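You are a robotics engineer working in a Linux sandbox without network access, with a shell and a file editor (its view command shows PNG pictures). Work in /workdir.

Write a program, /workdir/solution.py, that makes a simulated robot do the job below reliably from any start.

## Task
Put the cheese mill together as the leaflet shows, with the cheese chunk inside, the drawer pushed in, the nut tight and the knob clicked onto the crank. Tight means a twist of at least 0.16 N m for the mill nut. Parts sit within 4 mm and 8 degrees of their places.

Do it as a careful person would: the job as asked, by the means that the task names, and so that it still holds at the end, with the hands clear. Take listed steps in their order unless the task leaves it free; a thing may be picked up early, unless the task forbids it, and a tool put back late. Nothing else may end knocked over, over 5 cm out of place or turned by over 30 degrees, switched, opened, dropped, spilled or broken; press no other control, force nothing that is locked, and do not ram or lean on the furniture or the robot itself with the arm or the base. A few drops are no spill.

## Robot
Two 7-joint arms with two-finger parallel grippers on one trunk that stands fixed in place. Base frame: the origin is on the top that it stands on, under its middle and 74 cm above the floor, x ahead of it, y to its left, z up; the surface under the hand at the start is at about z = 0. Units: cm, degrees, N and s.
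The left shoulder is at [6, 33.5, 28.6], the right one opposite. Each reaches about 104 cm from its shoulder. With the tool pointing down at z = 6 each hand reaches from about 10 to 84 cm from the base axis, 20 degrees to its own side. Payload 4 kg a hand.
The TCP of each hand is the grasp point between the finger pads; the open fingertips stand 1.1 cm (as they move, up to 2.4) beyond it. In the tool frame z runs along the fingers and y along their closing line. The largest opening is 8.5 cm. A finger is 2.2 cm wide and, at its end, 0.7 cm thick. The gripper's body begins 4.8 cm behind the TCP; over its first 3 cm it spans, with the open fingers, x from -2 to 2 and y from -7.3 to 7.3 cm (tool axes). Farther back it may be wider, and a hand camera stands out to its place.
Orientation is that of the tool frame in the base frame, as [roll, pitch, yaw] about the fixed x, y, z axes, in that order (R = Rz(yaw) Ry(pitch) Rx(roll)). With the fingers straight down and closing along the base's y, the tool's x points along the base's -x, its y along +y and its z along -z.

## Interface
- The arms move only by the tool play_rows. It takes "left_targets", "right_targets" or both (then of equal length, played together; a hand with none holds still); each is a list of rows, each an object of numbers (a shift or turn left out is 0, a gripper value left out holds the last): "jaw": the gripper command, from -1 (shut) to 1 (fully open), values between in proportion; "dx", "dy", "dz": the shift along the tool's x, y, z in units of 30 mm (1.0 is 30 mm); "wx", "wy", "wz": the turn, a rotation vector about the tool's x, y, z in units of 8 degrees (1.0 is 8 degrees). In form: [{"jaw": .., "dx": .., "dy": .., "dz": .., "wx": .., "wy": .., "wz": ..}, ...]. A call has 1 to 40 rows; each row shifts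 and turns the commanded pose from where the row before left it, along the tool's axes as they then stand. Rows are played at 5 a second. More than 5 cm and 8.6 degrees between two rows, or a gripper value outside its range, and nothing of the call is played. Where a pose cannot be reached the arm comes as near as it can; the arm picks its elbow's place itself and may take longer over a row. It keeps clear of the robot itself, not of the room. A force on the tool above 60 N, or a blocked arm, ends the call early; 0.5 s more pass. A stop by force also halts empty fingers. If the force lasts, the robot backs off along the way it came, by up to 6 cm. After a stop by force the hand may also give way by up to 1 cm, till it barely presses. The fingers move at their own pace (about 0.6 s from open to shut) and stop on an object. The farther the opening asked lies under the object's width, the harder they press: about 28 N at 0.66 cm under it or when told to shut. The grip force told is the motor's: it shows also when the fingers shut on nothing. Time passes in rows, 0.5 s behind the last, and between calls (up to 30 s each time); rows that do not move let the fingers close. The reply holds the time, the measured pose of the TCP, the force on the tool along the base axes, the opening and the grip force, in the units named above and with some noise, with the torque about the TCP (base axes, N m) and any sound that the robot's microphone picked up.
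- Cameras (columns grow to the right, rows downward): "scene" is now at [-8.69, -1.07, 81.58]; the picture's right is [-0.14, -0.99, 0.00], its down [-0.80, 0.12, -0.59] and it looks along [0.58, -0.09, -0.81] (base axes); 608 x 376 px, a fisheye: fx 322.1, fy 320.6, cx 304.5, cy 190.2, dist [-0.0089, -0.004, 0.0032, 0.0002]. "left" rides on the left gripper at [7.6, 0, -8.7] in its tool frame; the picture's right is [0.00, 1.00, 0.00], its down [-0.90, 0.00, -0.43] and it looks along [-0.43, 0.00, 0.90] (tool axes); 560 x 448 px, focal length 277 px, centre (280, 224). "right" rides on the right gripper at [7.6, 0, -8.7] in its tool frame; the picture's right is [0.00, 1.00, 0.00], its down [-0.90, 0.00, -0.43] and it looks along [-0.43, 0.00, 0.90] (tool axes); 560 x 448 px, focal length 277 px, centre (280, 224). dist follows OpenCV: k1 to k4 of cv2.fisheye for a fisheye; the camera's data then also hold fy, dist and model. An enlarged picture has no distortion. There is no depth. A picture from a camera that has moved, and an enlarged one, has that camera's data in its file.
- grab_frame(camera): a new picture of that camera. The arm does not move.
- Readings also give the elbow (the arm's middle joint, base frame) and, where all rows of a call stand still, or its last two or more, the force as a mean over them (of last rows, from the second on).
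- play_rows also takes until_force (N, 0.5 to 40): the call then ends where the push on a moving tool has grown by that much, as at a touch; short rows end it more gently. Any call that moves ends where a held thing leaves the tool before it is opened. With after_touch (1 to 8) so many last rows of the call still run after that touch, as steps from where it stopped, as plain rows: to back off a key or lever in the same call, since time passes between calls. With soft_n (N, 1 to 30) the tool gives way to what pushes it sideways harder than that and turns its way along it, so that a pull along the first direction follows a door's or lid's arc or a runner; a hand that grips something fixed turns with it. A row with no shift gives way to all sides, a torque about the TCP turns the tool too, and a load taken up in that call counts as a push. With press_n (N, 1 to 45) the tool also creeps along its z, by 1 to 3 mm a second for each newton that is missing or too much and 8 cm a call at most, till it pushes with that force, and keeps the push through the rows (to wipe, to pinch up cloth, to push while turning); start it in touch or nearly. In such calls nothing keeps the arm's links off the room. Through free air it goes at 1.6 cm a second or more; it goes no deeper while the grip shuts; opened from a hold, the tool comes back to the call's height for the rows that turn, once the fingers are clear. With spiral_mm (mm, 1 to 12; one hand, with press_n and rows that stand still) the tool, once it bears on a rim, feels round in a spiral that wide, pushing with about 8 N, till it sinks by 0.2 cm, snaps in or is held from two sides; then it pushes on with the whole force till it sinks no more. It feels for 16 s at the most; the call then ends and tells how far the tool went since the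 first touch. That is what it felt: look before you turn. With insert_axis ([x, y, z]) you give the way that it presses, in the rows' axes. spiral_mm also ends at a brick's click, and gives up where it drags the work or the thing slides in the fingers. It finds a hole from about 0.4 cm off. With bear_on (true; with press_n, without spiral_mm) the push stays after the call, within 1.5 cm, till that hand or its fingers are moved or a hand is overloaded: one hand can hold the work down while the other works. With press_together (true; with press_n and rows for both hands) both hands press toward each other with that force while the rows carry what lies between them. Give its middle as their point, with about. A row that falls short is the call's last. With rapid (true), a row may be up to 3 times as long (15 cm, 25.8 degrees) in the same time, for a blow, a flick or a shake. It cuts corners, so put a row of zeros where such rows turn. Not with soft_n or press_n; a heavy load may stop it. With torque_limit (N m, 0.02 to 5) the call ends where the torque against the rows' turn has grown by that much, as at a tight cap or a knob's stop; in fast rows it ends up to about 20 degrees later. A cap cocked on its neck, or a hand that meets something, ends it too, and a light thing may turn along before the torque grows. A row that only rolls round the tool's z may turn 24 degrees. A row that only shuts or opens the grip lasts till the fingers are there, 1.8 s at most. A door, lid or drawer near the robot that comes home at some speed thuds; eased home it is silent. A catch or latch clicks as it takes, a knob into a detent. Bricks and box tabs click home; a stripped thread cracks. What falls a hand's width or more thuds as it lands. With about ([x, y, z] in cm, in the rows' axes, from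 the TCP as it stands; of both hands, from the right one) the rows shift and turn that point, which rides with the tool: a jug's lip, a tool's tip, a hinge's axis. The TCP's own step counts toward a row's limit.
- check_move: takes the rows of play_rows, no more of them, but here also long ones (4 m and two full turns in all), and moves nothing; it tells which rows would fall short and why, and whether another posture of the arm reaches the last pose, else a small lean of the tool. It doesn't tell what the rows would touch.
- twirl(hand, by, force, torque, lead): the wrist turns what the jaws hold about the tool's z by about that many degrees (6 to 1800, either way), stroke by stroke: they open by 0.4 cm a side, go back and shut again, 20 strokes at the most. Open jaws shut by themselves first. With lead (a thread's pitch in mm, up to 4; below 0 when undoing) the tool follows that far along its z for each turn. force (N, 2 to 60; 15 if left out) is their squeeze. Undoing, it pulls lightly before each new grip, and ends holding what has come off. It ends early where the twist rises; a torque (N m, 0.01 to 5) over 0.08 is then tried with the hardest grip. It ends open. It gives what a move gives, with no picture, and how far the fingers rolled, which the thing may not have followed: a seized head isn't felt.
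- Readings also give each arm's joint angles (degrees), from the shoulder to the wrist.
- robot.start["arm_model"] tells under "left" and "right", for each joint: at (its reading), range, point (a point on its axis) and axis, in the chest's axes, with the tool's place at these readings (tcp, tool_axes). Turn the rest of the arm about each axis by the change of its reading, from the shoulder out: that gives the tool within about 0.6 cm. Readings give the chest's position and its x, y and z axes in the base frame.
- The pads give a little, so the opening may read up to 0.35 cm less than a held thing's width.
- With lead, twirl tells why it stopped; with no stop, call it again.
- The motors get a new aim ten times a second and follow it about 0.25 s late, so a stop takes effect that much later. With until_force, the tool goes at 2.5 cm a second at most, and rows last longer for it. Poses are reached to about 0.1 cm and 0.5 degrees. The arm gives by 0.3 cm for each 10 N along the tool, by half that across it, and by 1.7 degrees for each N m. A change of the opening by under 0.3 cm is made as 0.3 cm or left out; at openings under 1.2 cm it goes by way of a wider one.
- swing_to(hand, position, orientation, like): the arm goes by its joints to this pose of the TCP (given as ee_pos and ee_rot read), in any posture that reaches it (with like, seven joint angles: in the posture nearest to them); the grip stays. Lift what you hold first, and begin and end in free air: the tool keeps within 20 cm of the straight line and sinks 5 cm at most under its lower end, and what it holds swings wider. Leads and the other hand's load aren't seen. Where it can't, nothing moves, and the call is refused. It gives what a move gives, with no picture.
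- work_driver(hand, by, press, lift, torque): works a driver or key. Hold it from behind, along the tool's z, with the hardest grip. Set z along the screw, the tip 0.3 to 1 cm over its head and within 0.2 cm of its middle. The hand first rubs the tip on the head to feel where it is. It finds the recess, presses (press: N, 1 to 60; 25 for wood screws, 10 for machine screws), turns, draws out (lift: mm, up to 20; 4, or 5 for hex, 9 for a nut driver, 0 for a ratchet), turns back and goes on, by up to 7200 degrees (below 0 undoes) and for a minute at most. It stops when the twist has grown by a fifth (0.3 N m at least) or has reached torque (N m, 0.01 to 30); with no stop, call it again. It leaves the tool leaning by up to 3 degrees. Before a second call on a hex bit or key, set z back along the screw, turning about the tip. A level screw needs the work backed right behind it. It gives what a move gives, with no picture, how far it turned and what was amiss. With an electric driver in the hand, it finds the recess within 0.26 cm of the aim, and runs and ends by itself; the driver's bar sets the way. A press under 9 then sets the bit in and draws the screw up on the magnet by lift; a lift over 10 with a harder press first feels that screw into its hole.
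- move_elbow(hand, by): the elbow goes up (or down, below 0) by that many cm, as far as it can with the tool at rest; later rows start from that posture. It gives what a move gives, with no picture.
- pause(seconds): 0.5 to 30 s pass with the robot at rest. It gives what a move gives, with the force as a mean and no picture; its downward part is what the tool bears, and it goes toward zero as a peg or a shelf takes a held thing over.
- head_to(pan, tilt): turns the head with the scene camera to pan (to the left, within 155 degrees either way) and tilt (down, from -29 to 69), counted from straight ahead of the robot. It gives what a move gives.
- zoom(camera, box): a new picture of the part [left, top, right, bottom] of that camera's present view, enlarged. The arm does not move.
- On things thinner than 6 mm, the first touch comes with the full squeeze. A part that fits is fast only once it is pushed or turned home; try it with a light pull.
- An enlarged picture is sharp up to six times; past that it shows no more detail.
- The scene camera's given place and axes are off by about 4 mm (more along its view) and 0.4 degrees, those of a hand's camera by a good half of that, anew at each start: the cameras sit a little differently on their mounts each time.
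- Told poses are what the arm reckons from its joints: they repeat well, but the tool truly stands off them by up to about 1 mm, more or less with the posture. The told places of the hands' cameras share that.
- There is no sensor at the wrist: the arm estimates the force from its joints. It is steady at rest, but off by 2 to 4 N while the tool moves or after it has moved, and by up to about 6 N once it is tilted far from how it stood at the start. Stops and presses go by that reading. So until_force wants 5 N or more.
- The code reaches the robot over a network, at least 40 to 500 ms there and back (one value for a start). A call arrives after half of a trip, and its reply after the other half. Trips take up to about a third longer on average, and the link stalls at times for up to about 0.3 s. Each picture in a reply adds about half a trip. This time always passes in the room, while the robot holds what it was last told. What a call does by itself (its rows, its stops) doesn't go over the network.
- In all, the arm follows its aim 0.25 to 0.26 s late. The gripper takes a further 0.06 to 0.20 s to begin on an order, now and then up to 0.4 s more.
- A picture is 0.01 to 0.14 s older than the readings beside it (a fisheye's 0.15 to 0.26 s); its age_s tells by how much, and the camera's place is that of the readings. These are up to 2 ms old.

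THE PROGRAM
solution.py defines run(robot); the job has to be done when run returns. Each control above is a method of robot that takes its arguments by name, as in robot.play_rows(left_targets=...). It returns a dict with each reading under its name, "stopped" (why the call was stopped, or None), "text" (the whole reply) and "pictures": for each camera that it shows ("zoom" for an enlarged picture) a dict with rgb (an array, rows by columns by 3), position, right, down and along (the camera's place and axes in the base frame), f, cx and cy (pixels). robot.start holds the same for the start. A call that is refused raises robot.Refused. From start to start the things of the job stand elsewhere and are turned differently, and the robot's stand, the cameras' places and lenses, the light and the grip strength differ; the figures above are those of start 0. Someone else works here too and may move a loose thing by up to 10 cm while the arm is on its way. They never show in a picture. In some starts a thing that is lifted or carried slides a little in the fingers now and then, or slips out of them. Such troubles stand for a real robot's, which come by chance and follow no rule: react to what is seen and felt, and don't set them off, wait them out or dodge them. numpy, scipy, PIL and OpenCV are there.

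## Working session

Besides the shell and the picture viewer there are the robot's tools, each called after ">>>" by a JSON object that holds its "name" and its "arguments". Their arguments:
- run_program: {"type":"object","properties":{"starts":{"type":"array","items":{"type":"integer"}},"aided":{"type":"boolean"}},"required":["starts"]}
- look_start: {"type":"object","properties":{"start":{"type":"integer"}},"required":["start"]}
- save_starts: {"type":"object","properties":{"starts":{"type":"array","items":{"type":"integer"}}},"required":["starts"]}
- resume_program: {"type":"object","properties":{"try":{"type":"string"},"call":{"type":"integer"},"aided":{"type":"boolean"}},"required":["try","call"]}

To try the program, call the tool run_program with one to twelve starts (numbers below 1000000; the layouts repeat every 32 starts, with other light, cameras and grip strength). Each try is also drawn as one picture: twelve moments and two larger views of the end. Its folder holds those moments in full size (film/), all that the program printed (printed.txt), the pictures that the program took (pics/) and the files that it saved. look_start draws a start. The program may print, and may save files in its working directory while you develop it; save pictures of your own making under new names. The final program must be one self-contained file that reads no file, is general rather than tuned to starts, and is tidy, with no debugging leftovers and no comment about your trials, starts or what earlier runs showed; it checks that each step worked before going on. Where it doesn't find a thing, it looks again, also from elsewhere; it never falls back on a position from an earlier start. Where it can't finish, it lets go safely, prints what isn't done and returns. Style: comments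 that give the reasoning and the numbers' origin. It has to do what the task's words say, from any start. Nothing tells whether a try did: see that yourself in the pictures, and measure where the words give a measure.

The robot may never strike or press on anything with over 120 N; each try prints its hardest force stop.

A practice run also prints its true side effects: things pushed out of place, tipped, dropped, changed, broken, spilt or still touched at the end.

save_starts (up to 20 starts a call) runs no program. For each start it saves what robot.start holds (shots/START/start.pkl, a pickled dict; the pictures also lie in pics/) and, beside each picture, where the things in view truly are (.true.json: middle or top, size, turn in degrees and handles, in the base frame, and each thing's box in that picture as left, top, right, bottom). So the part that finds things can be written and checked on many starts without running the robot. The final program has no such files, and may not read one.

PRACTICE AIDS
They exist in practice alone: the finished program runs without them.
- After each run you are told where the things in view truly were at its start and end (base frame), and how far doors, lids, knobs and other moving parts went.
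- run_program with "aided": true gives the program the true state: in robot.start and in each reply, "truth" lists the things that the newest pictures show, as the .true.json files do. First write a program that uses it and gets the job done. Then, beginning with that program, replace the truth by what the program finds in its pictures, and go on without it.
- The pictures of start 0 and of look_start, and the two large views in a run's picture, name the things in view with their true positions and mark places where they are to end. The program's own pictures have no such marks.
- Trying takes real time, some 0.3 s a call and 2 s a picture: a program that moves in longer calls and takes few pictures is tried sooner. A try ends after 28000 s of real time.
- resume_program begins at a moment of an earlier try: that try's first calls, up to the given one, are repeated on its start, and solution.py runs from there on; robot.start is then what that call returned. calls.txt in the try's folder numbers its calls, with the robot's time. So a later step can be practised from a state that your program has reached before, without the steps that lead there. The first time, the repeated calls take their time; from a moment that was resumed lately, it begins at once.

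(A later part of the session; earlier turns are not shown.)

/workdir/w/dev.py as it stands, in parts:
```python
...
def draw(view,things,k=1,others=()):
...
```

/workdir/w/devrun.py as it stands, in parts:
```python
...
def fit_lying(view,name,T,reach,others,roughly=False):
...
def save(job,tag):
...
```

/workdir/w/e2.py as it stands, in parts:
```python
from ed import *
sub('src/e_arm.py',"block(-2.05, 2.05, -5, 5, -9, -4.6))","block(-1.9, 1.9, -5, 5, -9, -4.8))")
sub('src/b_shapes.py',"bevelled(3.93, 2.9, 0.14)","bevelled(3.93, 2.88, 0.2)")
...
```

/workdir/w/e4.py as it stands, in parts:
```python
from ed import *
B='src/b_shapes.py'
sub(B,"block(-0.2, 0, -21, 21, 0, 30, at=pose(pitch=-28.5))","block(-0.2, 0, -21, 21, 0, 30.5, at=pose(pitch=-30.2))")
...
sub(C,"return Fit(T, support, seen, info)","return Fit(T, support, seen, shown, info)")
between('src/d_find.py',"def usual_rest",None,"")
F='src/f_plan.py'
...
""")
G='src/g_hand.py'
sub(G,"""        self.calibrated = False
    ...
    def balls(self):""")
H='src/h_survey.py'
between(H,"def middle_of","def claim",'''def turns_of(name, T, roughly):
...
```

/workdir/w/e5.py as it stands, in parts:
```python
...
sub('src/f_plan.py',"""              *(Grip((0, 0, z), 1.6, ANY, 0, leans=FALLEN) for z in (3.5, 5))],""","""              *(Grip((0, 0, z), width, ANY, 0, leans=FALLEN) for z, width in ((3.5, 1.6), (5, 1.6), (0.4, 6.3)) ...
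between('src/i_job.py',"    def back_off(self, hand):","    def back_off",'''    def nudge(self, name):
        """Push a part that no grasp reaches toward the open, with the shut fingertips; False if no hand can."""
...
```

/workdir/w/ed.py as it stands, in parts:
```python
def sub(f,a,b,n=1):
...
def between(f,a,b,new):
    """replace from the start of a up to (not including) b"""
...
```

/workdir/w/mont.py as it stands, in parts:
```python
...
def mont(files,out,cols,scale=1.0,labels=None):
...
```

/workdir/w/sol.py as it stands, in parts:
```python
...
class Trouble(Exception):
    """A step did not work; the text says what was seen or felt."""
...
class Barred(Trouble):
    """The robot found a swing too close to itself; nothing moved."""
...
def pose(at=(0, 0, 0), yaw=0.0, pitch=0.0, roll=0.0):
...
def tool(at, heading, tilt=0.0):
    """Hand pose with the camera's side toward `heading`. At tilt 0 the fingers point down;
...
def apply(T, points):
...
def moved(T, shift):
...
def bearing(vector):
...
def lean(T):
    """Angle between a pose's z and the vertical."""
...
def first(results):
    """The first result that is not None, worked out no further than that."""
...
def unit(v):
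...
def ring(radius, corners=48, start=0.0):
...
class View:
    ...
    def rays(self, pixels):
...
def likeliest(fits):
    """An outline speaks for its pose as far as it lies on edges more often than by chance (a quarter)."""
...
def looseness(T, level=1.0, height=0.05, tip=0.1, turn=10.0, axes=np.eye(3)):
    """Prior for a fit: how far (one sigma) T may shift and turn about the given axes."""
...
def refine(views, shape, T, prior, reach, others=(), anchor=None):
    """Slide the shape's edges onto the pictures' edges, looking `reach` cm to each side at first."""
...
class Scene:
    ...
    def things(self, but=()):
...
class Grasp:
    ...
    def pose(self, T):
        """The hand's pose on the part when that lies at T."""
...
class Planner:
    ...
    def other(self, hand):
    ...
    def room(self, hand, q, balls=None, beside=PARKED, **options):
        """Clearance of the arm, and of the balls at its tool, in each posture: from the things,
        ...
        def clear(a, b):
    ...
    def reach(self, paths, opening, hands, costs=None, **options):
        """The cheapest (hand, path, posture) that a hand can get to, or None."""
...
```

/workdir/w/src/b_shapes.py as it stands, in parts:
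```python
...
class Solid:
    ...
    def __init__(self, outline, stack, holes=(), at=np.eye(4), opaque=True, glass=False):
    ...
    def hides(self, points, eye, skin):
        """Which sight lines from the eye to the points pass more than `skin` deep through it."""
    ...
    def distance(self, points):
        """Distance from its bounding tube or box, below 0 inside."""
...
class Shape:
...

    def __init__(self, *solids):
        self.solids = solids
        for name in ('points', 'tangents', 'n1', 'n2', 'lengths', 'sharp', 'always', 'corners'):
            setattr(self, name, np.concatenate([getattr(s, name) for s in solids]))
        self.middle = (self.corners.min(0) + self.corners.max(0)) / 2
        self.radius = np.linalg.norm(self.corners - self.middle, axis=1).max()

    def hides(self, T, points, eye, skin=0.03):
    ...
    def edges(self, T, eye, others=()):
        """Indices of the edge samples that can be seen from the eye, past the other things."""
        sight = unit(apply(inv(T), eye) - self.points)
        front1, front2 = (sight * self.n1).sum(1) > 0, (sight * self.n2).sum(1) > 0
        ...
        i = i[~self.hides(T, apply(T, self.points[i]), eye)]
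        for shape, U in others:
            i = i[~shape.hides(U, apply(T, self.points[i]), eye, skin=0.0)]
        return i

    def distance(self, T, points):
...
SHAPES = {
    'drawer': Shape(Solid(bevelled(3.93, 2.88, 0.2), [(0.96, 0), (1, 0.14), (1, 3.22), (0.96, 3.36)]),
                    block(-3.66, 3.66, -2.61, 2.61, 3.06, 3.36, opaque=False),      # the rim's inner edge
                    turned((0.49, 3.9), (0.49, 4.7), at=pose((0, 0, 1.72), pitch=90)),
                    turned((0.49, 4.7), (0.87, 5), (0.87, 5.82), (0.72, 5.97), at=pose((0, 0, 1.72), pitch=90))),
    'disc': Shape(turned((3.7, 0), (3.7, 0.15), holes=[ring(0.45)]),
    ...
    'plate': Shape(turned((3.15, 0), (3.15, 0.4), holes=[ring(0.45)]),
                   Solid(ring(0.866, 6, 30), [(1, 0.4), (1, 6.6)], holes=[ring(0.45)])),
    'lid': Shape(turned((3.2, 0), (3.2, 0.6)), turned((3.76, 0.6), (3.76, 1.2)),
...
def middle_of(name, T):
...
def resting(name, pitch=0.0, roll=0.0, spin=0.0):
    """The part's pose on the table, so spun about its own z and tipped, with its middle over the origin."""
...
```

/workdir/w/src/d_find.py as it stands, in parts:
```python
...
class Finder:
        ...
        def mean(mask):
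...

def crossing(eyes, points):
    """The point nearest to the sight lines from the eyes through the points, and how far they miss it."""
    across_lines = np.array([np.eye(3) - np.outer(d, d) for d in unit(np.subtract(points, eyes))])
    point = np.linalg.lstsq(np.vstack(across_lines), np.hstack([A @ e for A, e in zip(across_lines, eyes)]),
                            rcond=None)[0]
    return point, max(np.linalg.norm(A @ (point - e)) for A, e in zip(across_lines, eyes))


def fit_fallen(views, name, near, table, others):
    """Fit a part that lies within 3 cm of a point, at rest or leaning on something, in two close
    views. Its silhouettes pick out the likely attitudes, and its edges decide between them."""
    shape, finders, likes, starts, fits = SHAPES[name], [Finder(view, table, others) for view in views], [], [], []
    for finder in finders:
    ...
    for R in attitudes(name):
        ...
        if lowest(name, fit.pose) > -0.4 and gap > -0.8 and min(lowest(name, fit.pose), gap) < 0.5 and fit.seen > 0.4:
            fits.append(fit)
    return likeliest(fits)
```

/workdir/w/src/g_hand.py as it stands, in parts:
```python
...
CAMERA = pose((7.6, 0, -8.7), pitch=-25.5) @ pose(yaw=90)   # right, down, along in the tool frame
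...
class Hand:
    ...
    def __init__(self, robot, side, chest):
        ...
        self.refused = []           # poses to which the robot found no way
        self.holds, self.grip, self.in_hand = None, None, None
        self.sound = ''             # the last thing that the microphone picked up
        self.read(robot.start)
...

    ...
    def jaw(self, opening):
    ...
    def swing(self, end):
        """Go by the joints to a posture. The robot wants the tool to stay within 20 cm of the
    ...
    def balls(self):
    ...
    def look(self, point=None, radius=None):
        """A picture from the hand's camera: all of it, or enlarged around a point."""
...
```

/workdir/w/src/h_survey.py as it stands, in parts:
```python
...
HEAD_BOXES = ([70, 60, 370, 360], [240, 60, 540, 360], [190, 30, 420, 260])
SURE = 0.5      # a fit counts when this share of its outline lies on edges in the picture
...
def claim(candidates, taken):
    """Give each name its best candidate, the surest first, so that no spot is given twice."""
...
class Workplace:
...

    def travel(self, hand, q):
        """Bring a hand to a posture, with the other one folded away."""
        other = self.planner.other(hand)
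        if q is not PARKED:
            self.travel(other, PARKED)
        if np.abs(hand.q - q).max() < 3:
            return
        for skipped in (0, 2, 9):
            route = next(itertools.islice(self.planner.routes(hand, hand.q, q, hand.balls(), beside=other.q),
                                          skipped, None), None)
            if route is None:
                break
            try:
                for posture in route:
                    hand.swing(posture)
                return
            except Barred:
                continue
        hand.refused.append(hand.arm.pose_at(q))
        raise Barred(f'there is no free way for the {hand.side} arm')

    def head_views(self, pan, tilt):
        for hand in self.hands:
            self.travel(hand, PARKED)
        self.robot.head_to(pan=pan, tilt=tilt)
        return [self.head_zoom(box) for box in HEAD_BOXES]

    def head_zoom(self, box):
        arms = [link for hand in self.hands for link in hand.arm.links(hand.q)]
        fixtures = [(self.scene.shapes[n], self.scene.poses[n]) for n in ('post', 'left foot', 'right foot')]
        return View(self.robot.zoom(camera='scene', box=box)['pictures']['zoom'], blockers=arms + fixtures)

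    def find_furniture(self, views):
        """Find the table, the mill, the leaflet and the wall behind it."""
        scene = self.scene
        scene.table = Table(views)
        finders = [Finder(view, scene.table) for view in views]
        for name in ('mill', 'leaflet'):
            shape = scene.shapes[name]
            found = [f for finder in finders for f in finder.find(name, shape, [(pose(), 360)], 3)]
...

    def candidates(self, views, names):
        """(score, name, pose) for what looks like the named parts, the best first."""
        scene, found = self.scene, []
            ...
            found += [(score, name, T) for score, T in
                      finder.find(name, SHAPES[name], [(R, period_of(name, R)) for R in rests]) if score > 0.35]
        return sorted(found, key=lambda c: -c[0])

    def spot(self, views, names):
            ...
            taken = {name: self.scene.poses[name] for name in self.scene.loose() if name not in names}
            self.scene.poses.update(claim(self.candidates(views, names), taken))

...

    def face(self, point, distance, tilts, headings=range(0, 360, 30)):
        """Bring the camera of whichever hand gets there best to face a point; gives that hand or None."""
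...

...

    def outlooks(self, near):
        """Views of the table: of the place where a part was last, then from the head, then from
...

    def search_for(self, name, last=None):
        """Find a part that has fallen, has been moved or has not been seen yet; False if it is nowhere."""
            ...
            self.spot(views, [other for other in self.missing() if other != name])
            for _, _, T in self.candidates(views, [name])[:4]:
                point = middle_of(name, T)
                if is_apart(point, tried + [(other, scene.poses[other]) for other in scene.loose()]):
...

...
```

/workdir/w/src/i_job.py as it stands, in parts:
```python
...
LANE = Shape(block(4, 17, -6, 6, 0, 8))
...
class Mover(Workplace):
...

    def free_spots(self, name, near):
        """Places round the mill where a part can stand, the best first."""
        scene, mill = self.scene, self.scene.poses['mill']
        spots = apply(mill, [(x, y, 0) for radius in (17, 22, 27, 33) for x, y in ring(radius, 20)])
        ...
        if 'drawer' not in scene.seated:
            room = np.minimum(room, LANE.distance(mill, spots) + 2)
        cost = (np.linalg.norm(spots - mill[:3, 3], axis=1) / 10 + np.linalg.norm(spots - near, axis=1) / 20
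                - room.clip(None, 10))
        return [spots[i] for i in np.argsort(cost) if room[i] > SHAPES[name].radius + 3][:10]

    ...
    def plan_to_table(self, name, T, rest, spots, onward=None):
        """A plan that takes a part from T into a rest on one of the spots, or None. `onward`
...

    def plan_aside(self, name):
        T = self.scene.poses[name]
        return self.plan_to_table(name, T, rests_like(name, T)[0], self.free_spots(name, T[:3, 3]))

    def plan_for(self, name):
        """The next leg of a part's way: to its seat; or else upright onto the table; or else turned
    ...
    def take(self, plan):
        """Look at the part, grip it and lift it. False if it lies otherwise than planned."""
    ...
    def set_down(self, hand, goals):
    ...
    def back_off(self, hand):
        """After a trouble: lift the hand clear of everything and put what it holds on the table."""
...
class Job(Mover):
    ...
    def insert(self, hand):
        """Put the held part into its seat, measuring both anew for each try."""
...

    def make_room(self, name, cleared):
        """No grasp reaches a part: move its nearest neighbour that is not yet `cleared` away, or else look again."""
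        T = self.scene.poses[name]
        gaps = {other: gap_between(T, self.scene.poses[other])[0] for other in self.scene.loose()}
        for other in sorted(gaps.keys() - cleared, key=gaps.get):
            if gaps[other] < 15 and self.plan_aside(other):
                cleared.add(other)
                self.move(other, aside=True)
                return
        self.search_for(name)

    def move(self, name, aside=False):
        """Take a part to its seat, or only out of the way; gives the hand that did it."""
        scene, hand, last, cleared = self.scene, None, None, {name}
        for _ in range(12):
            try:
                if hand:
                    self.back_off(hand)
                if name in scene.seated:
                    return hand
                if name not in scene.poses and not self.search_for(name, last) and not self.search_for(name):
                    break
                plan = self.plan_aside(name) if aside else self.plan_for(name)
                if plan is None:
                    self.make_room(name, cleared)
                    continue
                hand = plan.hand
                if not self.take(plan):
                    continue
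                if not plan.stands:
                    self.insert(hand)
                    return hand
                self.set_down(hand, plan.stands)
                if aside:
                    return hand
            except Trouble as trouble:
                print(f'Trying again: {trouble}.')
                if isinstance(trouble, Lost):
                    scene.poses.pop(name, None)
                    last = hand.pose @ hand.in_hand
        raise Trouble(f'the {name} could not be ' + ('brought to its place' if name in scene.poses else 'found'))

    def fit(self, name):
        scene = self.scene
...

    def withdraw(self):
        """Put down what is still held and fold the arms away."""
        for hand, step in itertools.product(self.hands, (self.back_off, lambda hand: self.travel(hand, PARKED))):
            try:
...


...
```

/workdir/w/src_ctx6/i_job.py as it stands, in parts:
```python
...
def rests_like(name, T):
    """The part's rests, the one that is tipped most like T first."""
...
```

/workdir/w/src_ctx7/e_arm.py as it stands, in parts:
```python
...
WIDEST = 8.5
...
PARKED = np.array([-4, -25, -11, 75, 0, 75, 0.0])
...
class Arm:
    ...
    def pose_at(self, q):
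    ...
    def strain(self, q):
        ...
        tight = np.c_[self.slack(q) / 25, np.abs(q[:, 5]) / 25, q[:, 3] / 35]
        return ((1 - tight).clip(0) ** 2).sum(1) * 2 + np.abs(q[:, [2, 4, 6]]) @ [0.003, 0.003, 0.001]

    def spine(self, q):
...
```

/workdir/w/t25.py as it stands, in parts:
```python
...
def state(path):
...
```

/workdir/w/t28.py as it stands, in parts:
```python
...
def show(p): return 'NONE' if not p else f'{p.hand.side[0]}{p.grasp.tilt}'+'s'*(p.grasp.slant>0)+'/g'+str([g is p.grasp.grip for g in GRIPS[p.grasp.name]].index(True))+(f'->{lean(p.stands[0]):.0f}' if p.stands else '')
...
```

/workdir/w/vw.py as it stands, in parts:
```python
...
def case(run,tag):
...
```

```bash
cd /workdir && cp -r w/src w/src_ctx8 && cat w/t42.py w/vw.py w/t25.py w/all10.sh w/smoke.py | cut -c1-220
```

```text
from vw import *
cases=CASES if len(sys.argv)<2 else [a.split(':') for a in sys.argv[1:]]
fs=[]
for run,tag in cases:
    W,n,vs=case(run,tag); sc=W.scene; t0=time.time()
    near,_=crossing([v.eye for v in vs],[v.eye+v.rays(v.size/2) for v in vs])
    f=fit_fallen(vs,n,near,sc.table,sc.things(but=['head']))
    print(run,tag,len(attitudes(n)),f and f'sup {f.support:.2f} lean {lean(f.pose):.0f} low {lowest(n,f.pose):.2f} at {middle_of(n,f.pose)}',round(time.time()-t0,1),flush=True)
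    for k,v in enumerate(vs): fs.append(f'/tmp/{run[4:]}_{tag}_{k}.png'); Image.fromarray(draw(v,[(SHAPES[n],f.pose)] if f else [])).save(fs[-1])
os.system('python3 mont.py /tmp/m.png 4 0.55 '+' '.join(fs))
"""rebuild the hand views of an earlier run"""
from t25 import *
import glob,os,re
def pic_files(run):
    calls=[l.split() for l in open(f'/workdir/runs/{run}/calls.txt')]
    nums=[int(c[0]) for c in calls if c[3] in('zoom','grab_frame')]
    files=sorted(f[:-5] for f in glob.glob(f'/workdir/runs/{run}/pics/*.json') if not os.path.basename(f).startswith('000') and not f.endswith('true.json'))
    assert len(nums)==len(files),(len(nums),len(files))
    return dict(zip(nums,files))
def view_at(W,run,call):
    f=pic_files(run)[call]; p=load(f); last=None
    for l in open(f'/workdir/runs/{run}/log.txt'):
        m=re.match(r'#(\d+) t\d+ (\w) .*? \[(.*?)\] \[(.*?)\] F.*? o([0-9.]+)',l)
        if m and int(m[1])<call: last=m
    h=W.hands[last[2]=='r']; r=np.array(last[4].split(),float); P=pose(np.array(last[3].split(),float),r[2],r[1],r[0])
    return View(p,P@h.mount@inv(P),[(finger_shape(float(last[5])),P)])
def calls_after(run,pattern,start,n=2):
    """numbers of the n zoom calls after the first log line matching pattern after the line matching start"""
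    L=open(f'/workdir/runs/{run}/log.txt').read().split('\n'); i=next(k for k,l in enumerate(L) if re.match(start,l)); i=next(k for k in range(i,len(L)) if re.match(pattern,L[k]))
    c=int(next(re.match(r'#(\d+)',l) for l in L[i:] if l.startswith('#'))[1])
    return [k for k,f in pic_files(run).items() if k>c and 'zoom' in f][:n]
CASES=[('027_start2','4plate'),('027_start18','3plate'),('027_start14','11lid'),('027_start2','6crank'),('027_start6','3disc'),('027_start6','7crank')]
def case(run,tag):
    W=state(f'/workdir/runs/{run}/state_{tag}.pkl')
    return W,re.sub(r'\d','',tag),[view_at(W,run,c) for c in calls_after(run,'> identify','== '+tag)]
if __name__=='__main__':
    fs=[]
    for run,tag in CASES:
        W,n,vs=case(run,tag)
        for k,v in enumerate(vs): fs.append(f'/tmp/{run[4:]}_{tag}_{k}.png'); Image.fromarray(v.rgb).save(fs[-1])
    os.system('python3 mont.py /tmp/m.png 4 0.7 '+' '.join(fs))
from dev import *
import devrun
class R: pass
def state(path):
    r=R(); r.Refused=Exception; return devrun.restore(r,path)
if __name__=='__main__':
    W=state('/workdir/runs/022_start7/state_knob.pkl'); sc=W.scene
    p=W.plan_for('knob'); h=p.hand; print(h.side,p.posture.round(),h.q.round(),p.grasp.tilt)
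    q=np.linspace(h.q,p.posture,8); B=hand_balls(3.8)
    for o in sc.poses:
        r=W.planner.room(h,q,B,skip=[k for k in sc.poses if k!=o])
        if r.min()<4: print(o,r)
    T,sp=h.arm.spine(q[-1:]); print(T[0]); print(sp[0].T); print(POST.distance(np.eye(4),sp[0]))
cd /workdir/w; export OMP_NUM_THREADS=1; (python3 t10.py 0 1 2 3 4 5 6 7 8 9 > /tmp/a.txt 2>&1 &  python3 t10.py 10 11 12 13 14 15 16 17 18 19 > /tmp/b.txt 2>&1; wait); cat /tmp/a.txt /tmp/b.txt
"""offline: can both arms park from the start posture of each saved start"""
from t7 import *
import glob
for s in range(20):
    st=pickle.load(open(f'/workdir/shots/{s}/start.pkl','rb'))
    class F: start=st
    W=Job(F()); print(s,[len(next(W.planner.routes(h,h.q,PARKED,h.balls(),beside=W.planner.other(h).q if h.side=='left' else PARKED),[])) for h in W.hands],end=' ')
```

```bash
cd /workdir/w && OMP_NUM_THREADS=1 python3 t42.py 027_start2:4plate 027_start18:3plate 2>&1 | tail -5
```

```text
027_start2 4plate 376 sup 0.72 lean 10 low -0.08 at [38.16 10.49  3.71] 7.0
027_start18 3plate 376 sup 0.26 lean 111 low 0.00 at [76.67 -0.83  2.  ] 7.1
```

View /tmp/m.png

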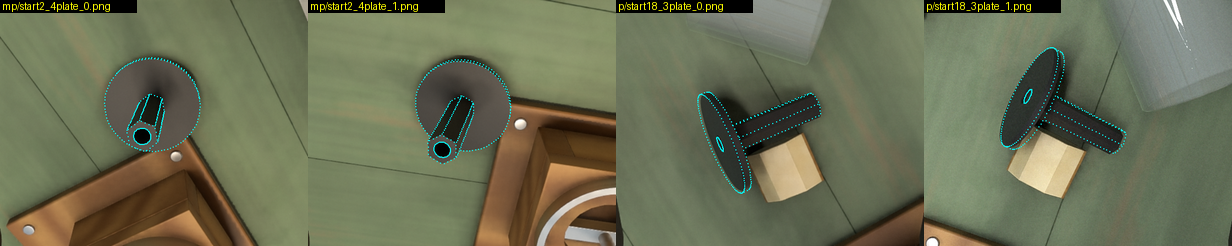

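```bash
cd /workdir/w && cat > e7.py <<'EOF'
from ed import *
# black plate: only its outline shows when it lies
sub('src/b_shapes.py','''    def __init__(self, *solids):
        self.solids = solids
''','''    def __init__(self, *solids, black=False):
        self.solids, self.black = solids, black
''')
sub('src/b_shapes.py','''        for shape, U in others:
            i = i[~shape.hides(U,''','''        if self.black and lean(T) > 45:
            # Only level faces gleam. Without them, an edge with the thing on both sides does not show.
            beside, behind = 0.15 * unit(np.cross(sight[i], self.tangents[i])), self.points[i] - 10 * sight[i]
            i = i[~(self.hides(T, apply(T, behind + beside), eye) & self.hides(T, apply(T, behind - beside), eye))]
        for shape, U in others:
            i = i[~shape.hides(U,''')
sub('src/b_shapes.py',"""[(1, 0.4), (1, 6.6)], holes=[ring(0.45)])),""","""[(1, 0.4), (1, 6.6)], holes=[ring(0.45)]), black=True),""")
# crossing with a height prior
between('src/d_find.py','def crossing(','def fit_fallen','''def crossing(eyes, points):
    """The point nearest to the sight lines from the eyes through the points, and how far they miss
    it. Where the lines leave its height open, it keeps that of the points."""
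    across_lines = [np.eye(3) - np.outer(d, d) for d in unit(np.subtract(points, eyes))]
    point = np.linalg.solve(sum(across_lines) + np.diag([0, 0, 0.01]),
                            sum(A @ eye for A, eye in zip(across_lines, eyes)) + [0, 0, 0.01 * points[0][2]])
    return point, max(np.linalg.norm(A @ (point - eye)) for A, eye in zip(across_lines, eyes))


''')
sub('src/d_find.py','''    """Fit a part that lies within 3 cm of a point, at rest or leaning on something, in two close
    views.''','''    """Fit a part that lies within 3 cm of a point, at rest or leaning on something, in close
    views.''')
sub('src/d_find.py','''            fits.append(fit)
    return likeliest(fits)
''','''            fits.append(fit)
    best = likeliest(fits)
    if best:
        # Views from different postures disagree by about 1 mm, which must not count against it.
        loose = looseness(best.pose, level=0.1, tip=1, turn=1)
        best.support = np.mean([refine([view], shape, best.pose, loose, 0.2, others).support for view in views])
    return best
''')
# views from really different sides; a way back for a trapped arm
between('src/h_survey.py','    def travel(self','    def head_zoom','''    def travel(self, hand, q):
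        """Bring a hand to a posture, with the other one folded away."""
        self.park(self.planner.other(hand))
        if not self.follow_route(hand, q):
            hand.refused.append(hand.arm.pose_at(q))
            raise Barred(f'there is no free way for the {hand.side} arm')

    def park(self, hand):
        """Fold an arm away; as long as no free way is found, it goes back the way it came."""
        while not self.follow_route(hand, PARKED):
            if not hand.trail:
                raise Barred(f'there is no free way back for the {hand.side} arm')
            hand.swing(hand.trail.pop())
        hand.trail.clear()

    def follow_route(self, hand, q):
        """Swing to a posture; if the robot bars the shortest route, try some less like it."""
        if np.abs(hand.q - q).max() < 3:
            return True
        for skipped in (0, 2, 9):
            routes = self.planner.routes(hand, hand.q, q, hand.balls(), beside=self.planner.other(hand).q)
            route = next(itertools.islice(routes, skipped, None), None)
            if route is None:
                break
            with contextlib.suppress(Barred):
                for posture in route:
                    start = hand.q
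                    hand.swing(posture)
                    hand.trail.append(start)
                return True
        return False

    def head_views(self, pan, tilt):
        for hand in self.hands:
            self.park(hand)
        self.robot.head_to(pan=pan, tilt=tilt)
        return [self.head_zoom(box) for box in HEAD_BOXES]

''')
sub('src/g_hand.py','''        self.holds, self.grip, self.in_hand = None, None, None
''','''        self.trail = []             # the postures by which it has come since it was folded away
        self.holds, self.grip, self.in_hand = None, None, None
''')
sub('src/i_job.py',"(self.back_off, lambda hand: self.travel(hand, PARKED))","(self.back_off, self.park)")
sub('src/e_arm.py','''        return ((1 - tight).clip(0) ** 2).sum(1) * 2 + np.abs(q[:, [2, 4, 6]]) @ [0.003, 0.003, 0.001]
''','''        return ((1 - tight).clip(0) ** 2).sum(1) * 2 + np.abs(q[:, [2, 4, 6]]) @ [0.003, 0.003, 0.001]
''')
between('src/h_survey.py','    def face(self','    def outlooks','''    def face(self, point, distance, tilts, headings=range(0, 360, 30), unlike=()):
        """Bring the camera of whichever hand gets there best to face a point, from 22 degrees or
        more off the views that it is to be `unlike`; gives that hand or None."""
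        paths, costs = [], []
        for (rank, tilt), heading in itertools.product(enumerate(tilts), headings):
            T = tool((0, 0, 0), heading, tilt)
            if all((T @ CAMERA)[:3, 2] @ unit(point - view.eye) < np.cos(np.radians(22)) for view in unlike):
                paths.append(moved(T, point - apply(T @ CAMERA, (0, 0, distance)))[None])
                costs.append(rank / 2)
        for _ in range(3):
            choice = paths and self.planner.reach(paths, WIDEST, self.hands, costs)
            if not choice:
                break
            hand, _, posture = choice
            hand.jaw(WIDEST)
            with contextlib.suppress(Barred):
                self.travel(hand, posture)
                return hand
        return None

    def sights(self, point, radius, hand=None):
        """Up to three close pictures of a point, each from a new side; with a hand, the first from where that is."""
        views = []
        for _ in range(3):
            hand = (hand or self.face(point, 27, (0, 20, 35, 50), unlike=views)
                    or self.face(point, 40, (20, 45, 65, 80), unlike=views))
            if hand is None:
                return
            views.append(hand.look(point, radius))
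            yield views[-1]
            hand = None

    def identify(self, name, point):
        """Look closely at a point from two sides, to tell whether the part is there and how it lies."""
        scene = self.scene
        views = list(itertools.islice(self.sights(point, SHAPES[name].radius + 3), 2))
        fit = views and fit_fallen(views, name, point, scene.table, scene.things(but=['head']))
        if fit and fit.support > SURE + 0.05:
            scene.poses[name] = fit.pose
        return name in scene.poses

''')
EOF
python3 e7.py && sh build.sh && OMP_NUM_THREADS=1 python3 t42.py 2>&1 | tail -8
```

```text
027_start2 4plate 376 sup 0.87 lean 10 low -0.08 at [38.17 10.49  3.71] 7.6
027_start18 3plate 376 sup 0.57 lean 111 low 0.01 at [76.69 -0.82  2.01] 7.0
027_start14 11lid 142 sup 0.92 lean 10 low -0.03 at [15.86 -8.79  1.83] 6.6
027_start2 6crank 2184 sup 0.67 lean 90 low -0.07 at [ 13.52 -17.91   1.06] 17.3
027_start6 3disc 142 sup 0.90 lean 34 low -0.20 at [29.91 20.9   2.51] 5.3
027_start6 7crank 2184 sup 0.02 lean 90 low -0.00 at [ 67.49 -24.88   1.1 ] 16.9
```

```bash
cd /workdir/w && python3 mont.py /tmp/m.png 2 1.1 /tmp/start18_3plate_0.png /tmp/start18_3plate_1.png
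```

```text
(no output)
```

View /tmp/m.png

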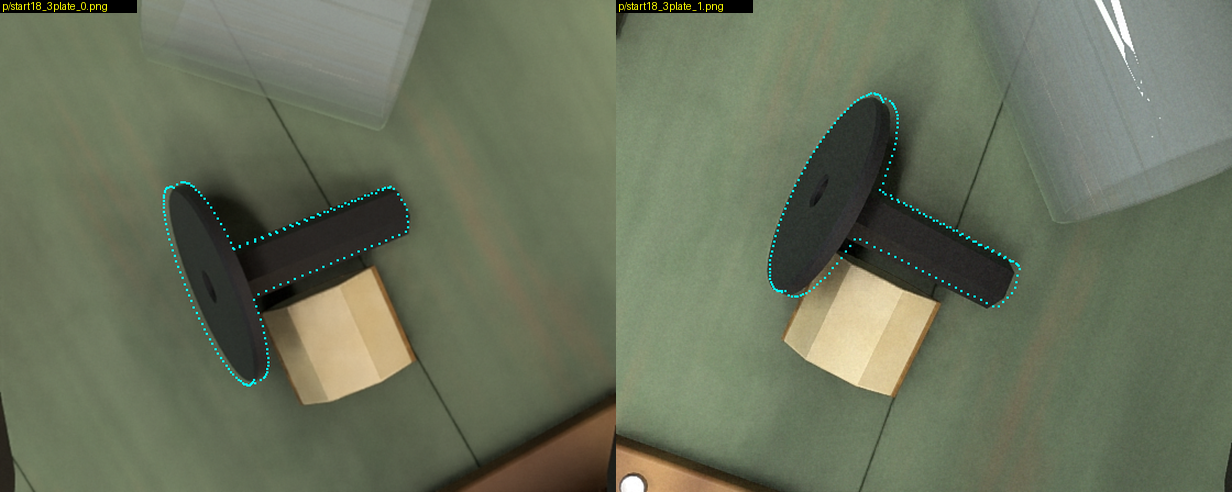

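```bash
cd /workdir/w && cat > t43.py <<'EOF'
from vw import *
W,n,vs=case('027_start18','3plate'); sc=W.scene
near,_=crossing([v.eye for v in vs],[v.eye+v.rays(v.size/2) for v in vs])
f=fit_fallen(vs,n,near,sc.table,sc.things(but=['head']))
fs=[]
for k,v in enumerate(vs):
    for oth in (sc.things(but=['head']),sc.things(but=['head','cheese'])):
        g=fit_lying(v,n,f.pose,1.5,oth,True); print(round(g.support,2),round(g.seen,2),middle_of(n,g.pose),lean(g.pose),g.pose[2,:3])
    fs.append(f'/tmp/x{k}.png'); Image.fromarray(draw(v,[(SHAPES[n],g.pose)])).save(fs[-1])
    f1=fit_fallen([v],n,near,sc.table,sc.things(but=['head'])); print('single',f1.support,lean(f1.pose),middle_of(n,f1.pose))
os.system('python3 mont.py /tmp/m.png 2 1.1 '+' '.join(fs))
EOF
OMP_NUM_THREADS=1 python3 t43.py 2>&1 | tail
```

```text
0.6 1.0 [76.71 -0.95  2.14] 109.22825968986378 [-0.84  0.43 -0.33]
0.6 1.0 [76.71 -0.95  2.14] 109.22825968986378 [-0.84  0.43 -0.33]
single 0.897412293331972 109.56418375974788 [76.6  -0.86  1.63]
0.62 1.0 [76.69 -0.76  2.11] 109.2154554429654 [-0.84  0.43 -0.33]
0.62 1.0 [76.69 -0.76  2.11] 109.2154554429654 [-0.84  0.43 -0.33]
single 0.29853425445962617 137.90492922560549 [76.07 -1.39  2.85]
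```

```bash
cd /workdir/w && cat > e8.py <<'EOF'
from ed import *
sub('src/h_survey.py',"if fit and fit.support > SURE + 0.05:\n            scene.poses[name] = fit.pose\n        return name","if fit and fit.support > SURE:\n            scene.poses[name] = fit.pose\n        return name")
sub('src/h_survey.py','''    def candidates(self, views, names):
        """(score, name, pose) for what looks like the named parts, the best first."""''','''    def candidates(self, views, names, least):
        """(score, name, pose) for what looks at `least` so much like the named parts, the best first."""''')
sub('src/h_survey.py',"for R in rests]) if score > 0.35]","for R in rests]) if score > least]")
sub('src/h_survey.py',"claim(self.candidates(views, names), taken)","claim(self.candidates(views, names, 0.35), taken)")
sub('src/h_survey.py','''            for _, _, T in self.candidates(views, [name])[:4]:
''','''            # A part that leans on something fits none of its rests well, so weak leads are followed, too.
            for _, _, T in self.candidates(views, [name], 0.2)[:4]:
''')
sub('src/i_job.py','''    def plan_aside(self, name):
        T = self.scene.poses[name]
        return self.plan_to_table(name, T, rests_like(name, T)[0], self.free_spots(name, T[:3, 3]))
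''','''    def plan_aside(self, name, away=None):
        T = self.scene.poses[name]
        return self.plan_to_table(name, T, rests_like(name, T)[0], self.free_spots(name, T[:3, 3], away))
''')
sub('src/i_job.py','''    def free_spots(self, name, near):
        """Places round the mill where a part can stand, the best first."""
''','''    def free_spots(self, name, near, away=None):
        """Places round the mill where a part can stand, the best first; if asked, a hand's width `away` from a point."""
''')
sub('src/i_job.py','''            room = np.minimum(room, LANE.distance(mill, spots) + 2)
''','''            room = np.minimum(room, LANE.distance(mill, spots) + 2)
        if away is not None:
            room[np.linalg.norm(spots - away, axis=1) < 20] = 0
''')
between('src/i_job.py','    def make_room(self','    def fit(self','''    def make_room(self, name, cleared):
        """No grasp reaches a part. Move a neighbour away that is not yet `cleared`, first one that
        alone is in the way; or else push the part into the open; then look again."""
        scene, at = self.scene, middle_of(name, self.scene.poses[name])
        gaps = {other: np.linalg.norm(scene.poses[other][:3, 3] - at) for other in scene.loose() if other not in cleared}

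        def blocks(other):
            T = scene.poses.pop(other)
            plan, scene.poses[other] = self.plan_for(name), T
            return plan is not None

        near = [other for other in sorted(gaps, key=gaps.get) if gaps[other] < 25]
        for other in itertools.chain(filter(blocks, near), (other for other in near if gaps[other] < 15)):
            if self.plan_aside(other, at):
                cleared.add(other)
                self.move(other, at)
                return
        self.nudge(name)
        self.search_for(name)

    def move(self, name, away=None):
        """Take a part to its seat, or only `away` from a point; gives the hand that did it."""
        scene, hand, last, cleared = self.scene, None, None, {name}
        for _ in range(12):
            try:
                if hand:
                    self.back_off(hand)
                if name in scene.seated:
                    return hand
                if name not in scene.poses and not self.search_for(name, last) and not self.search_for(name):
                    break
                plan = self.plan_for(name) if away is None else self.plan_aside(name, away)
                if plan is None:
                    self.make_room(name, cleared)
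                    continue
                hand = plan.hand
                if not self.take(plan):
                    continue
                if not plan.stands:
                    self.insert(hand)
                    return hand
                self.set_down(hand, plan.stands)
                if away is not None:
                    return hand
            except Trouble as trouble:
                print(f'Trying again: {trouble}.')
                if isinstance(trouble, Lost):
                    scene.poses.pop(name, None)
                    last = hand.pose @ hand.in_hand
        raise Trouble(f'the {name} could not be ' + ('brought to its place' if name in scene.poses else 'found'))

''')
sub('src/i_job.py',"self.move(other, aside=True)","self.move(other, away=apply(scene.poses['mill'], (8, 0, 0)))")
EOF
python3 e8.py && sh build.sh && cat t10.py | head -60; ls /workdir/runs/024_start17 | grep state; grep -n -E '^(>|!!|==|<)' /workdir/runs/024_start17/log.txt | tail -30 | cut -c1-140
```

```text
from t7 import *
class Fake:
    def __init__(s,st): s.start=st
for s in map(int,sys.argv[1:]):
    st,_=world(s); P,table,tr=pickle.load(open(f'/tmp/scene{s}.pkl','rb'))
    W=Job(Fake(st)); sc=W.scene; sc.poses.update(P); sc.table=table; sc.shapes['wall']=table.wall_behind(P['leaflet'])[0]
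    for n in ORDER:
        if n in tr and n in ('cheese','knob'): sc.poses[n]=tr[n]
    for h in W.hands: h.q=PARKED
    sc.margins['leaflet']=1
    if 'leaflet' in tr: sc.poses['leaflet']=tr['leaflet']
    line=f'{s}:'; t0=time.time()
    def show(p): return 'NONE' if not p else f'{p.hand.side[0]}{p.grasp.tilt}'+'s'*(p.grasp.slant>0)+['','b','c','d'][[g is p.grasp.grip for g in GRIPS[p.grasp.name]].index(True)]+('*' if p.stands else '')
    for o in sc.loose():
        if o!='drawer' and LANE.distance(P['mill'],apply(sc.poses[o],SHAPES[o].points)).min()<0:
            p=W.plan_aside(o); line+=f' ({o} {show(p)})'
            if p: sc.poses[o]=p.stands[0]
    for n in ORDER:
        p=W.plan_for(n); line+=f' {n[:3]}:'+show(p)
        sc.poses[n]=sc.seat(n); sc.seated.add(n)
    print(line,round(time.time()-t0,1),flush=True)
state_barrel.pkl
state_cheese.pkl
state_disc.pkl
state_drawer.pkl
294:> make_room barrel
295:> search_for barrel
298:> identify barrel 
308:> back_off left
310:> make_room barrel
311:> search_for barrel
315:> identify barrel 
325:> back_off left
327:> make_room barrel
328:> search_for barrel
331:> identify barrel 
341:> back_off left
343:> make_room barrel
344:> search_for barrel
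348:> identify barrel 
358:> back_off left
360:> make_room barrel
361:> search_for barrel
364:> identify barrel 
374:> back_off left
376:> make_room barrel
377:> search_for barrel
381:> identify barrel 
391:> back_off left
393:> make_room barrel
394:> search_for barrel
397:> identify barrel 
407:!! Trouble in fit : the barrel could not be brought to its place
421:> back_off left
424:> back_off right
```

```bash
cd /workdir/w && sed -n '270,308p' /workdir/runs/024_start17/log.txt | cut -c1-190; ls /workdir/runs/024_start17/film; ls /workdir/runs/024_start17/*identify*jpg | head -4
```

```text
#207 t435 l swing_to  [59.14 19.58 19.36] [179.9 0.0 170.0] F[0 -0 -0] o8.5 q[46 50 67 76 -46 82 -152] 
   fit63 identify barrel sup 0.58 seen 1.00 [66.54 18.95 3.58] [176.0 90.0 -4.1] moved [0.06 -0.00 -0.08] 0.1deg
   fit64 identify barrel sup 0.60 seen 1.00 [66.56 18.93 3.53] [87.3 89.5 -92.9] moved [0.08 -0.02 -0.12] 0.5deg
   fit65 identify barrel sup 0.58 seen 1.00 [59.54 18.96 3.58] [-177.4 90.0 -177.5] moved [0.06 -0.02 -0.08] 0.1deg
   fit66 identify barrel sup 0.60 seen 1.00 [59.56 18.96 3.54] [-93.0 89.5 -93.1] moved [0.08 -0.02 -0.12] 0.5deg
> back_off left
#209 t439 l 5r {'until_force': 14} [59.08 19.65 21.92] [179.9 0.0 170.0] F[-0 1 -0] o8.5 
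> make_room barrel
> search_for barrel
#210 t440 l jaw1.00  [59.09 19.63 21.87] [179.9 0.0 170.0] F[0 0 -0] o8.5 
#211 t444 l swing_to  [56.60 47.88 28.83] [174.2 -5.4 113.9] F[-1 -0 -0] o8.5 q[11 30 40 76 -14 75 -86] 
#212 t449 l swing_to  [63.69 18.98 28.93] [179.9 -24.8 0.0] F[-1 0 -1] o8.5 q[23 24 9 85 4 48 -18] 
> identify barrel 
#214 t451 l jaw1.00  [63.69 19.00 28.93] [179.8 -24.8 0.1] F[-1 0 -1] o8.5 
#215 t454 l swing_to  [60.85 22.83 37.57] [161.8 -13.2 46.5] F[-0 -0 -2] o8.5 q[15 17 6 77 -2 63 -54] 
#216 t458 l swing_to  [61.08 22.39 19.41] [-180.0 0.2 120.0] F[-0 -0 -1] o8.5 q[17 39 12 72 -8 70 -125] 
#218 t460 l jaw1.00  [61.08 22.40 19.41] [180.0 0.2 119.9] F[-0 -1 -1] o8.5 
#219 t463 l swing_to  [59.08 19.58 19.33] [179.8 -0.3 169.9] F[-1 0 -0] o8.5 q[46 50 67 76 -45 82 -152] 
   fit67 identify barrel sup 0.60 seen 1.00 [66.51 18.95 3.60] [15.0 90.0 -165.2] moved [0.02 -0.01 -0.05] 0.0deg
   fit68 identify barrel sup 0.59 seen 1.00 [66.52 18.94 3.58] [89.0 88.1 -91.2] moved [0.04 -0.02 -0.07] 1.9deg
   fit69 identify barrel sup 0.60 seen 1.00 [59.51 18.97 3.60] [-177.0 90.0 -177.2] moved [0.02 -0.01 -0.05] 0.0deg
   fit70 identify barrel sup 0.59 seen 1.00 [59.52 18.97 3.58] [-91.0 88.1 -91.2] moved [0.03 -0.02 -0.07] 1.9deg
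> back_off left
#221 t467 l 5r {'until_force': 14} [59.10 19.61 21.88] [179.9 -0.3 169.9] F[-1 0 -1] o8.5 
> make_room barrel
> search_for barrel
#222 t468 l jaw1.00  [59.10 19.60 21.83] [179.9 -0.3 169.9] F[-1 1 -0] o8.5 
#223 t472 l swing_to  [58.10 16.49 28.88] [180.0 -24.9 60.2] F[-0 1 -1] o8.5 q[33 33 4 70 23 78 -95] 
> identify barrel 
#225 t474 l jaw1.00  [58.10 16.50 28.89] [180.0 -24.9 60.3] F[-0 1 -1] o8.5 
#226 t477 l swing_to  [60.72 23.06 24.11] [169.1 -13.4 107.8] F[-0 -0 0] o8.5 q[33 37 26 72 2 71 -120] 
#227 t478 l swing_to  [61.00 22.51 19.33] [179.9 0.0 120.1] F[-1 1 -0] o8.5 q[17 39 12 72 -8 70 -125] 
#229 t480 l jaw1.00  [61.01 22.50 19.38] [179.9 0.1 120.1] F[-1 1 0] o8.5 
#230 t483 l swing_to  [59.09 19.64 19.31] [179.8 -0.2 170.2] F[-2 0 0] o8.5 q[46 50 67 76 -45 82 -152] 
   fit71 identify barrel sup 0.59 seen 1.00 [66.55 18.94 3.58] [7.7 90.0 -172.5] moved [0.05 -0.00 -0.07] 0.1deg
   fit72 identify barrel sup 0.61 seen 1.00 [66.57 18.93 3.54] [85.2 89.6 -95.0] moved [0.07 -0.01 -0.11] 0.4deg
   fit73 identify barrel sup 0.58 seen 1.00 [59.55 18.96 3.58] [-178.5 90.0 -178.6] moved [0.05 -0.01 -0.07] 0.1deg
   fit74 identify barrel sup 0.61 seen 1.00 [59.57 18.95 3.54] [-95.2 89.6 -95.4] moved [0.07 -0.02 -0.11] 0.4deg
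> back_off left
00_0s.png
01_50s.png
02_76s.png
03_100s.png
04_129s.png
05_165s.png
06_227s.png
07_286s.png
08_353s.png
09_439s.png
10_545s.png
11_641s.png
/workdir/runs/024_start17/fit046_identify_barrel.jpg
/workdir/runs/024_start17/fit047_identify_barrel.jpg
/workdir/runs/024_start17/fit048_identify_barrel.jpg
/workdir/runs/024_start17/fit049_identify_barrel.jpg
```

View /workdir/runs/024_start17/film.png

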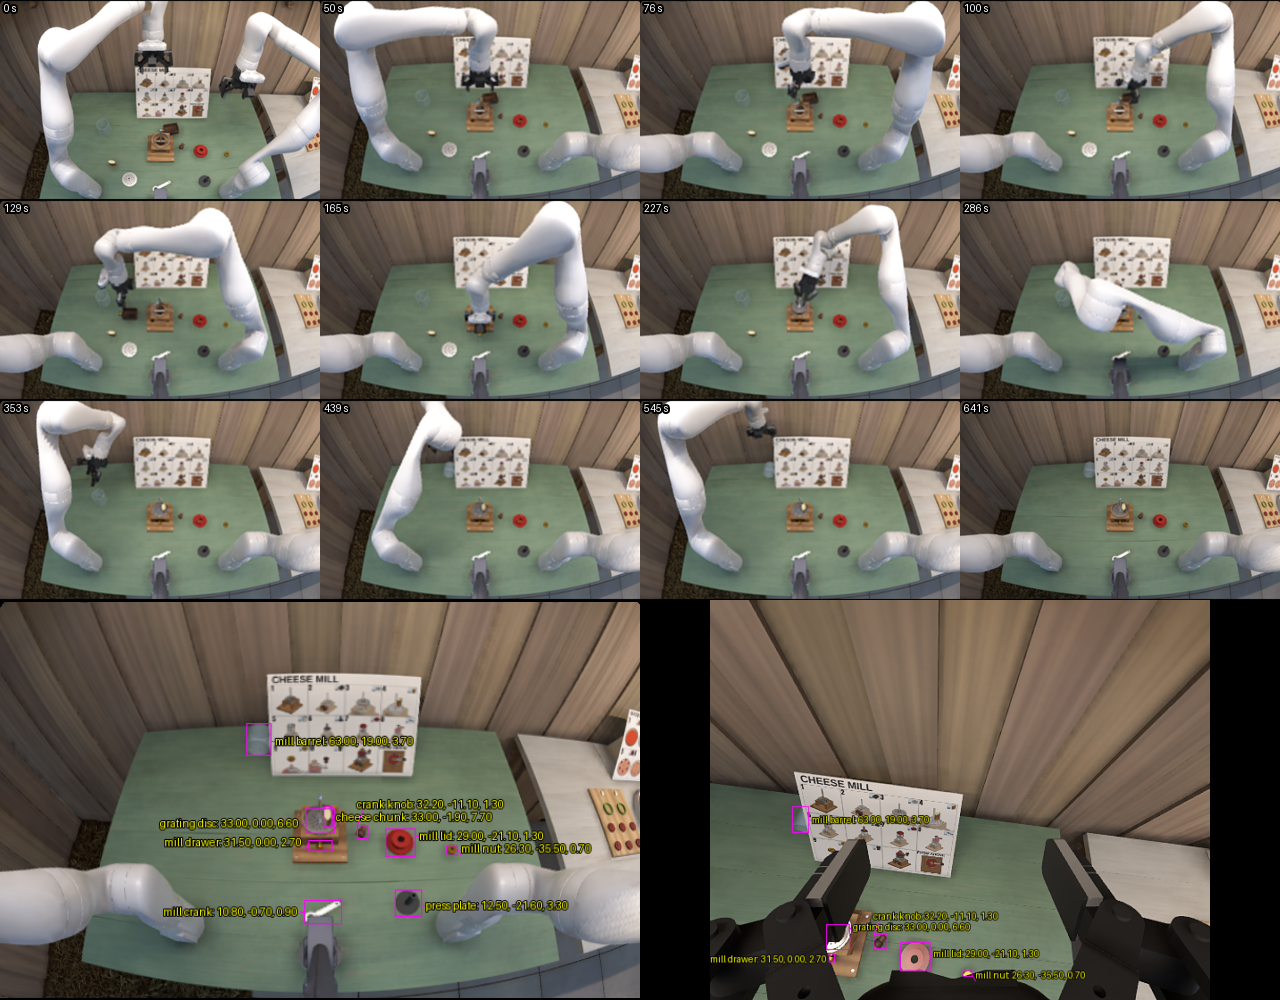

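```bash
cd /workdir/w && cat > t44.py <<'EOF'
from t25 import *
W=state('/workdir/runs/024_start17/state_barrel.pkl'); sc=W.scene
sc.poses['barrel']=pose((63,19,0),3)@resting('barrel',90)
for h in W.hands: h.q=PARKED
print(sc.poses['wall'][:3,3],sc.poses['leaflet'][:3,3],bearing(sc.poses['leaflet'][:,0]))
for wall,leaf in ((2.5,1),(1.5,1),(1,0.5),(0.5,0.3),(0,0)):
    sc.margins.update(wall=wall,leaflet=leaf); t0=time.time()
    p=W.plan_for('barrel'); print(wall,leaf,p and (p.grasp.grip.width,p.grasp.tilt,p.grasp.slant,p.stands[0][:3,3]),round(time.time()-t0,1))
EOF
OMP_NUM_THREADS=1 python3 t44.py 2>&1 | tail
```

```text
[72.66  0.11  0.  ] [51.13 -6.6  -0.14] -179.8416963907316
2.5 1 None 0.8
1.5 1 (7, -20, 10, array([29.44, 16.95,  3.71])) 17.9
1 0.5 (7, -20, 0, array([29.44, 16.95,  3.71])) 17.6
0.5 0.3 (7, -20, 0, array([29.44, 16.95,  3.71])) 17.2
0 0 (7, -10, 0, array([29.44, 16.95,  3.71])) 17.0
```

```bash
cd /workdir/w && cat t28.py; cat t7.py | head -30; ls /tmp/scene*.pkl | wc -l
```

```text
from t12 import *
def show(p): return 'NONE' if not p else f'{p.hand.side[0]}{p.grasp.tilt}'+'s'*(p.grasp.slant>0)+'/g'+str([g is p.grasp.grip for g in GRIPS[p.grasp.name]].index(True))+(f'->{lean(p.stands[0]):.0f}' if p.stands else '')
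s=int(sys.argv[1])
for n in sys.argv[2:] or ORDER:
    W,sc=setup(s,n)
    for k,R in list(enumerate(RESTS[n]))[1:]:
        line=f'{n} rest{k}:'
        for yaw in (10,130,250):
            t0=time.time(); spot=W.free_spots(n,sc.poses['mill'][:3,3])[yaw//100*2]; sc.poses[n]=pose(spot,yaw)@R
            p=W.plan_for(n); line+=' '+show(p)+f'({time.time()-t0:.0f}s{"" if not p or not p.stands else "/"+str(len(p.stands))})'
        print(line,flush=True)
from dev import *
class H:
    def __init__(s,side,st):
        s.side=side; ch=np.eye(4); ch[:3,:3]=np.array(st['chest axes']).T; ch[:3,3]=st['chest position']
        s.arm=Arm(st['arm_model'][side],ch); s.q=PARKED
    def effort(s,q): return np.abs(q-s.q).max(1)/300
import glob
def world(s):
    st=pickle.load(open(f'/workdir/shots/{s}/start.pkl','rb')); tr={}
    for f in glob.glob(f'/workdir/shots/{s}/pics/*.true.json'): tr.update(truth(json.load(open(f))['things']))
    return st,tr
if __name__=='__main__':
  for s in range(20):
    st,tr=world(s); L=tr.get('leaflet')
    print(s,len(tr),None if L is None else (L[:2,3],round(bearing(L[:,0]))))
20
```

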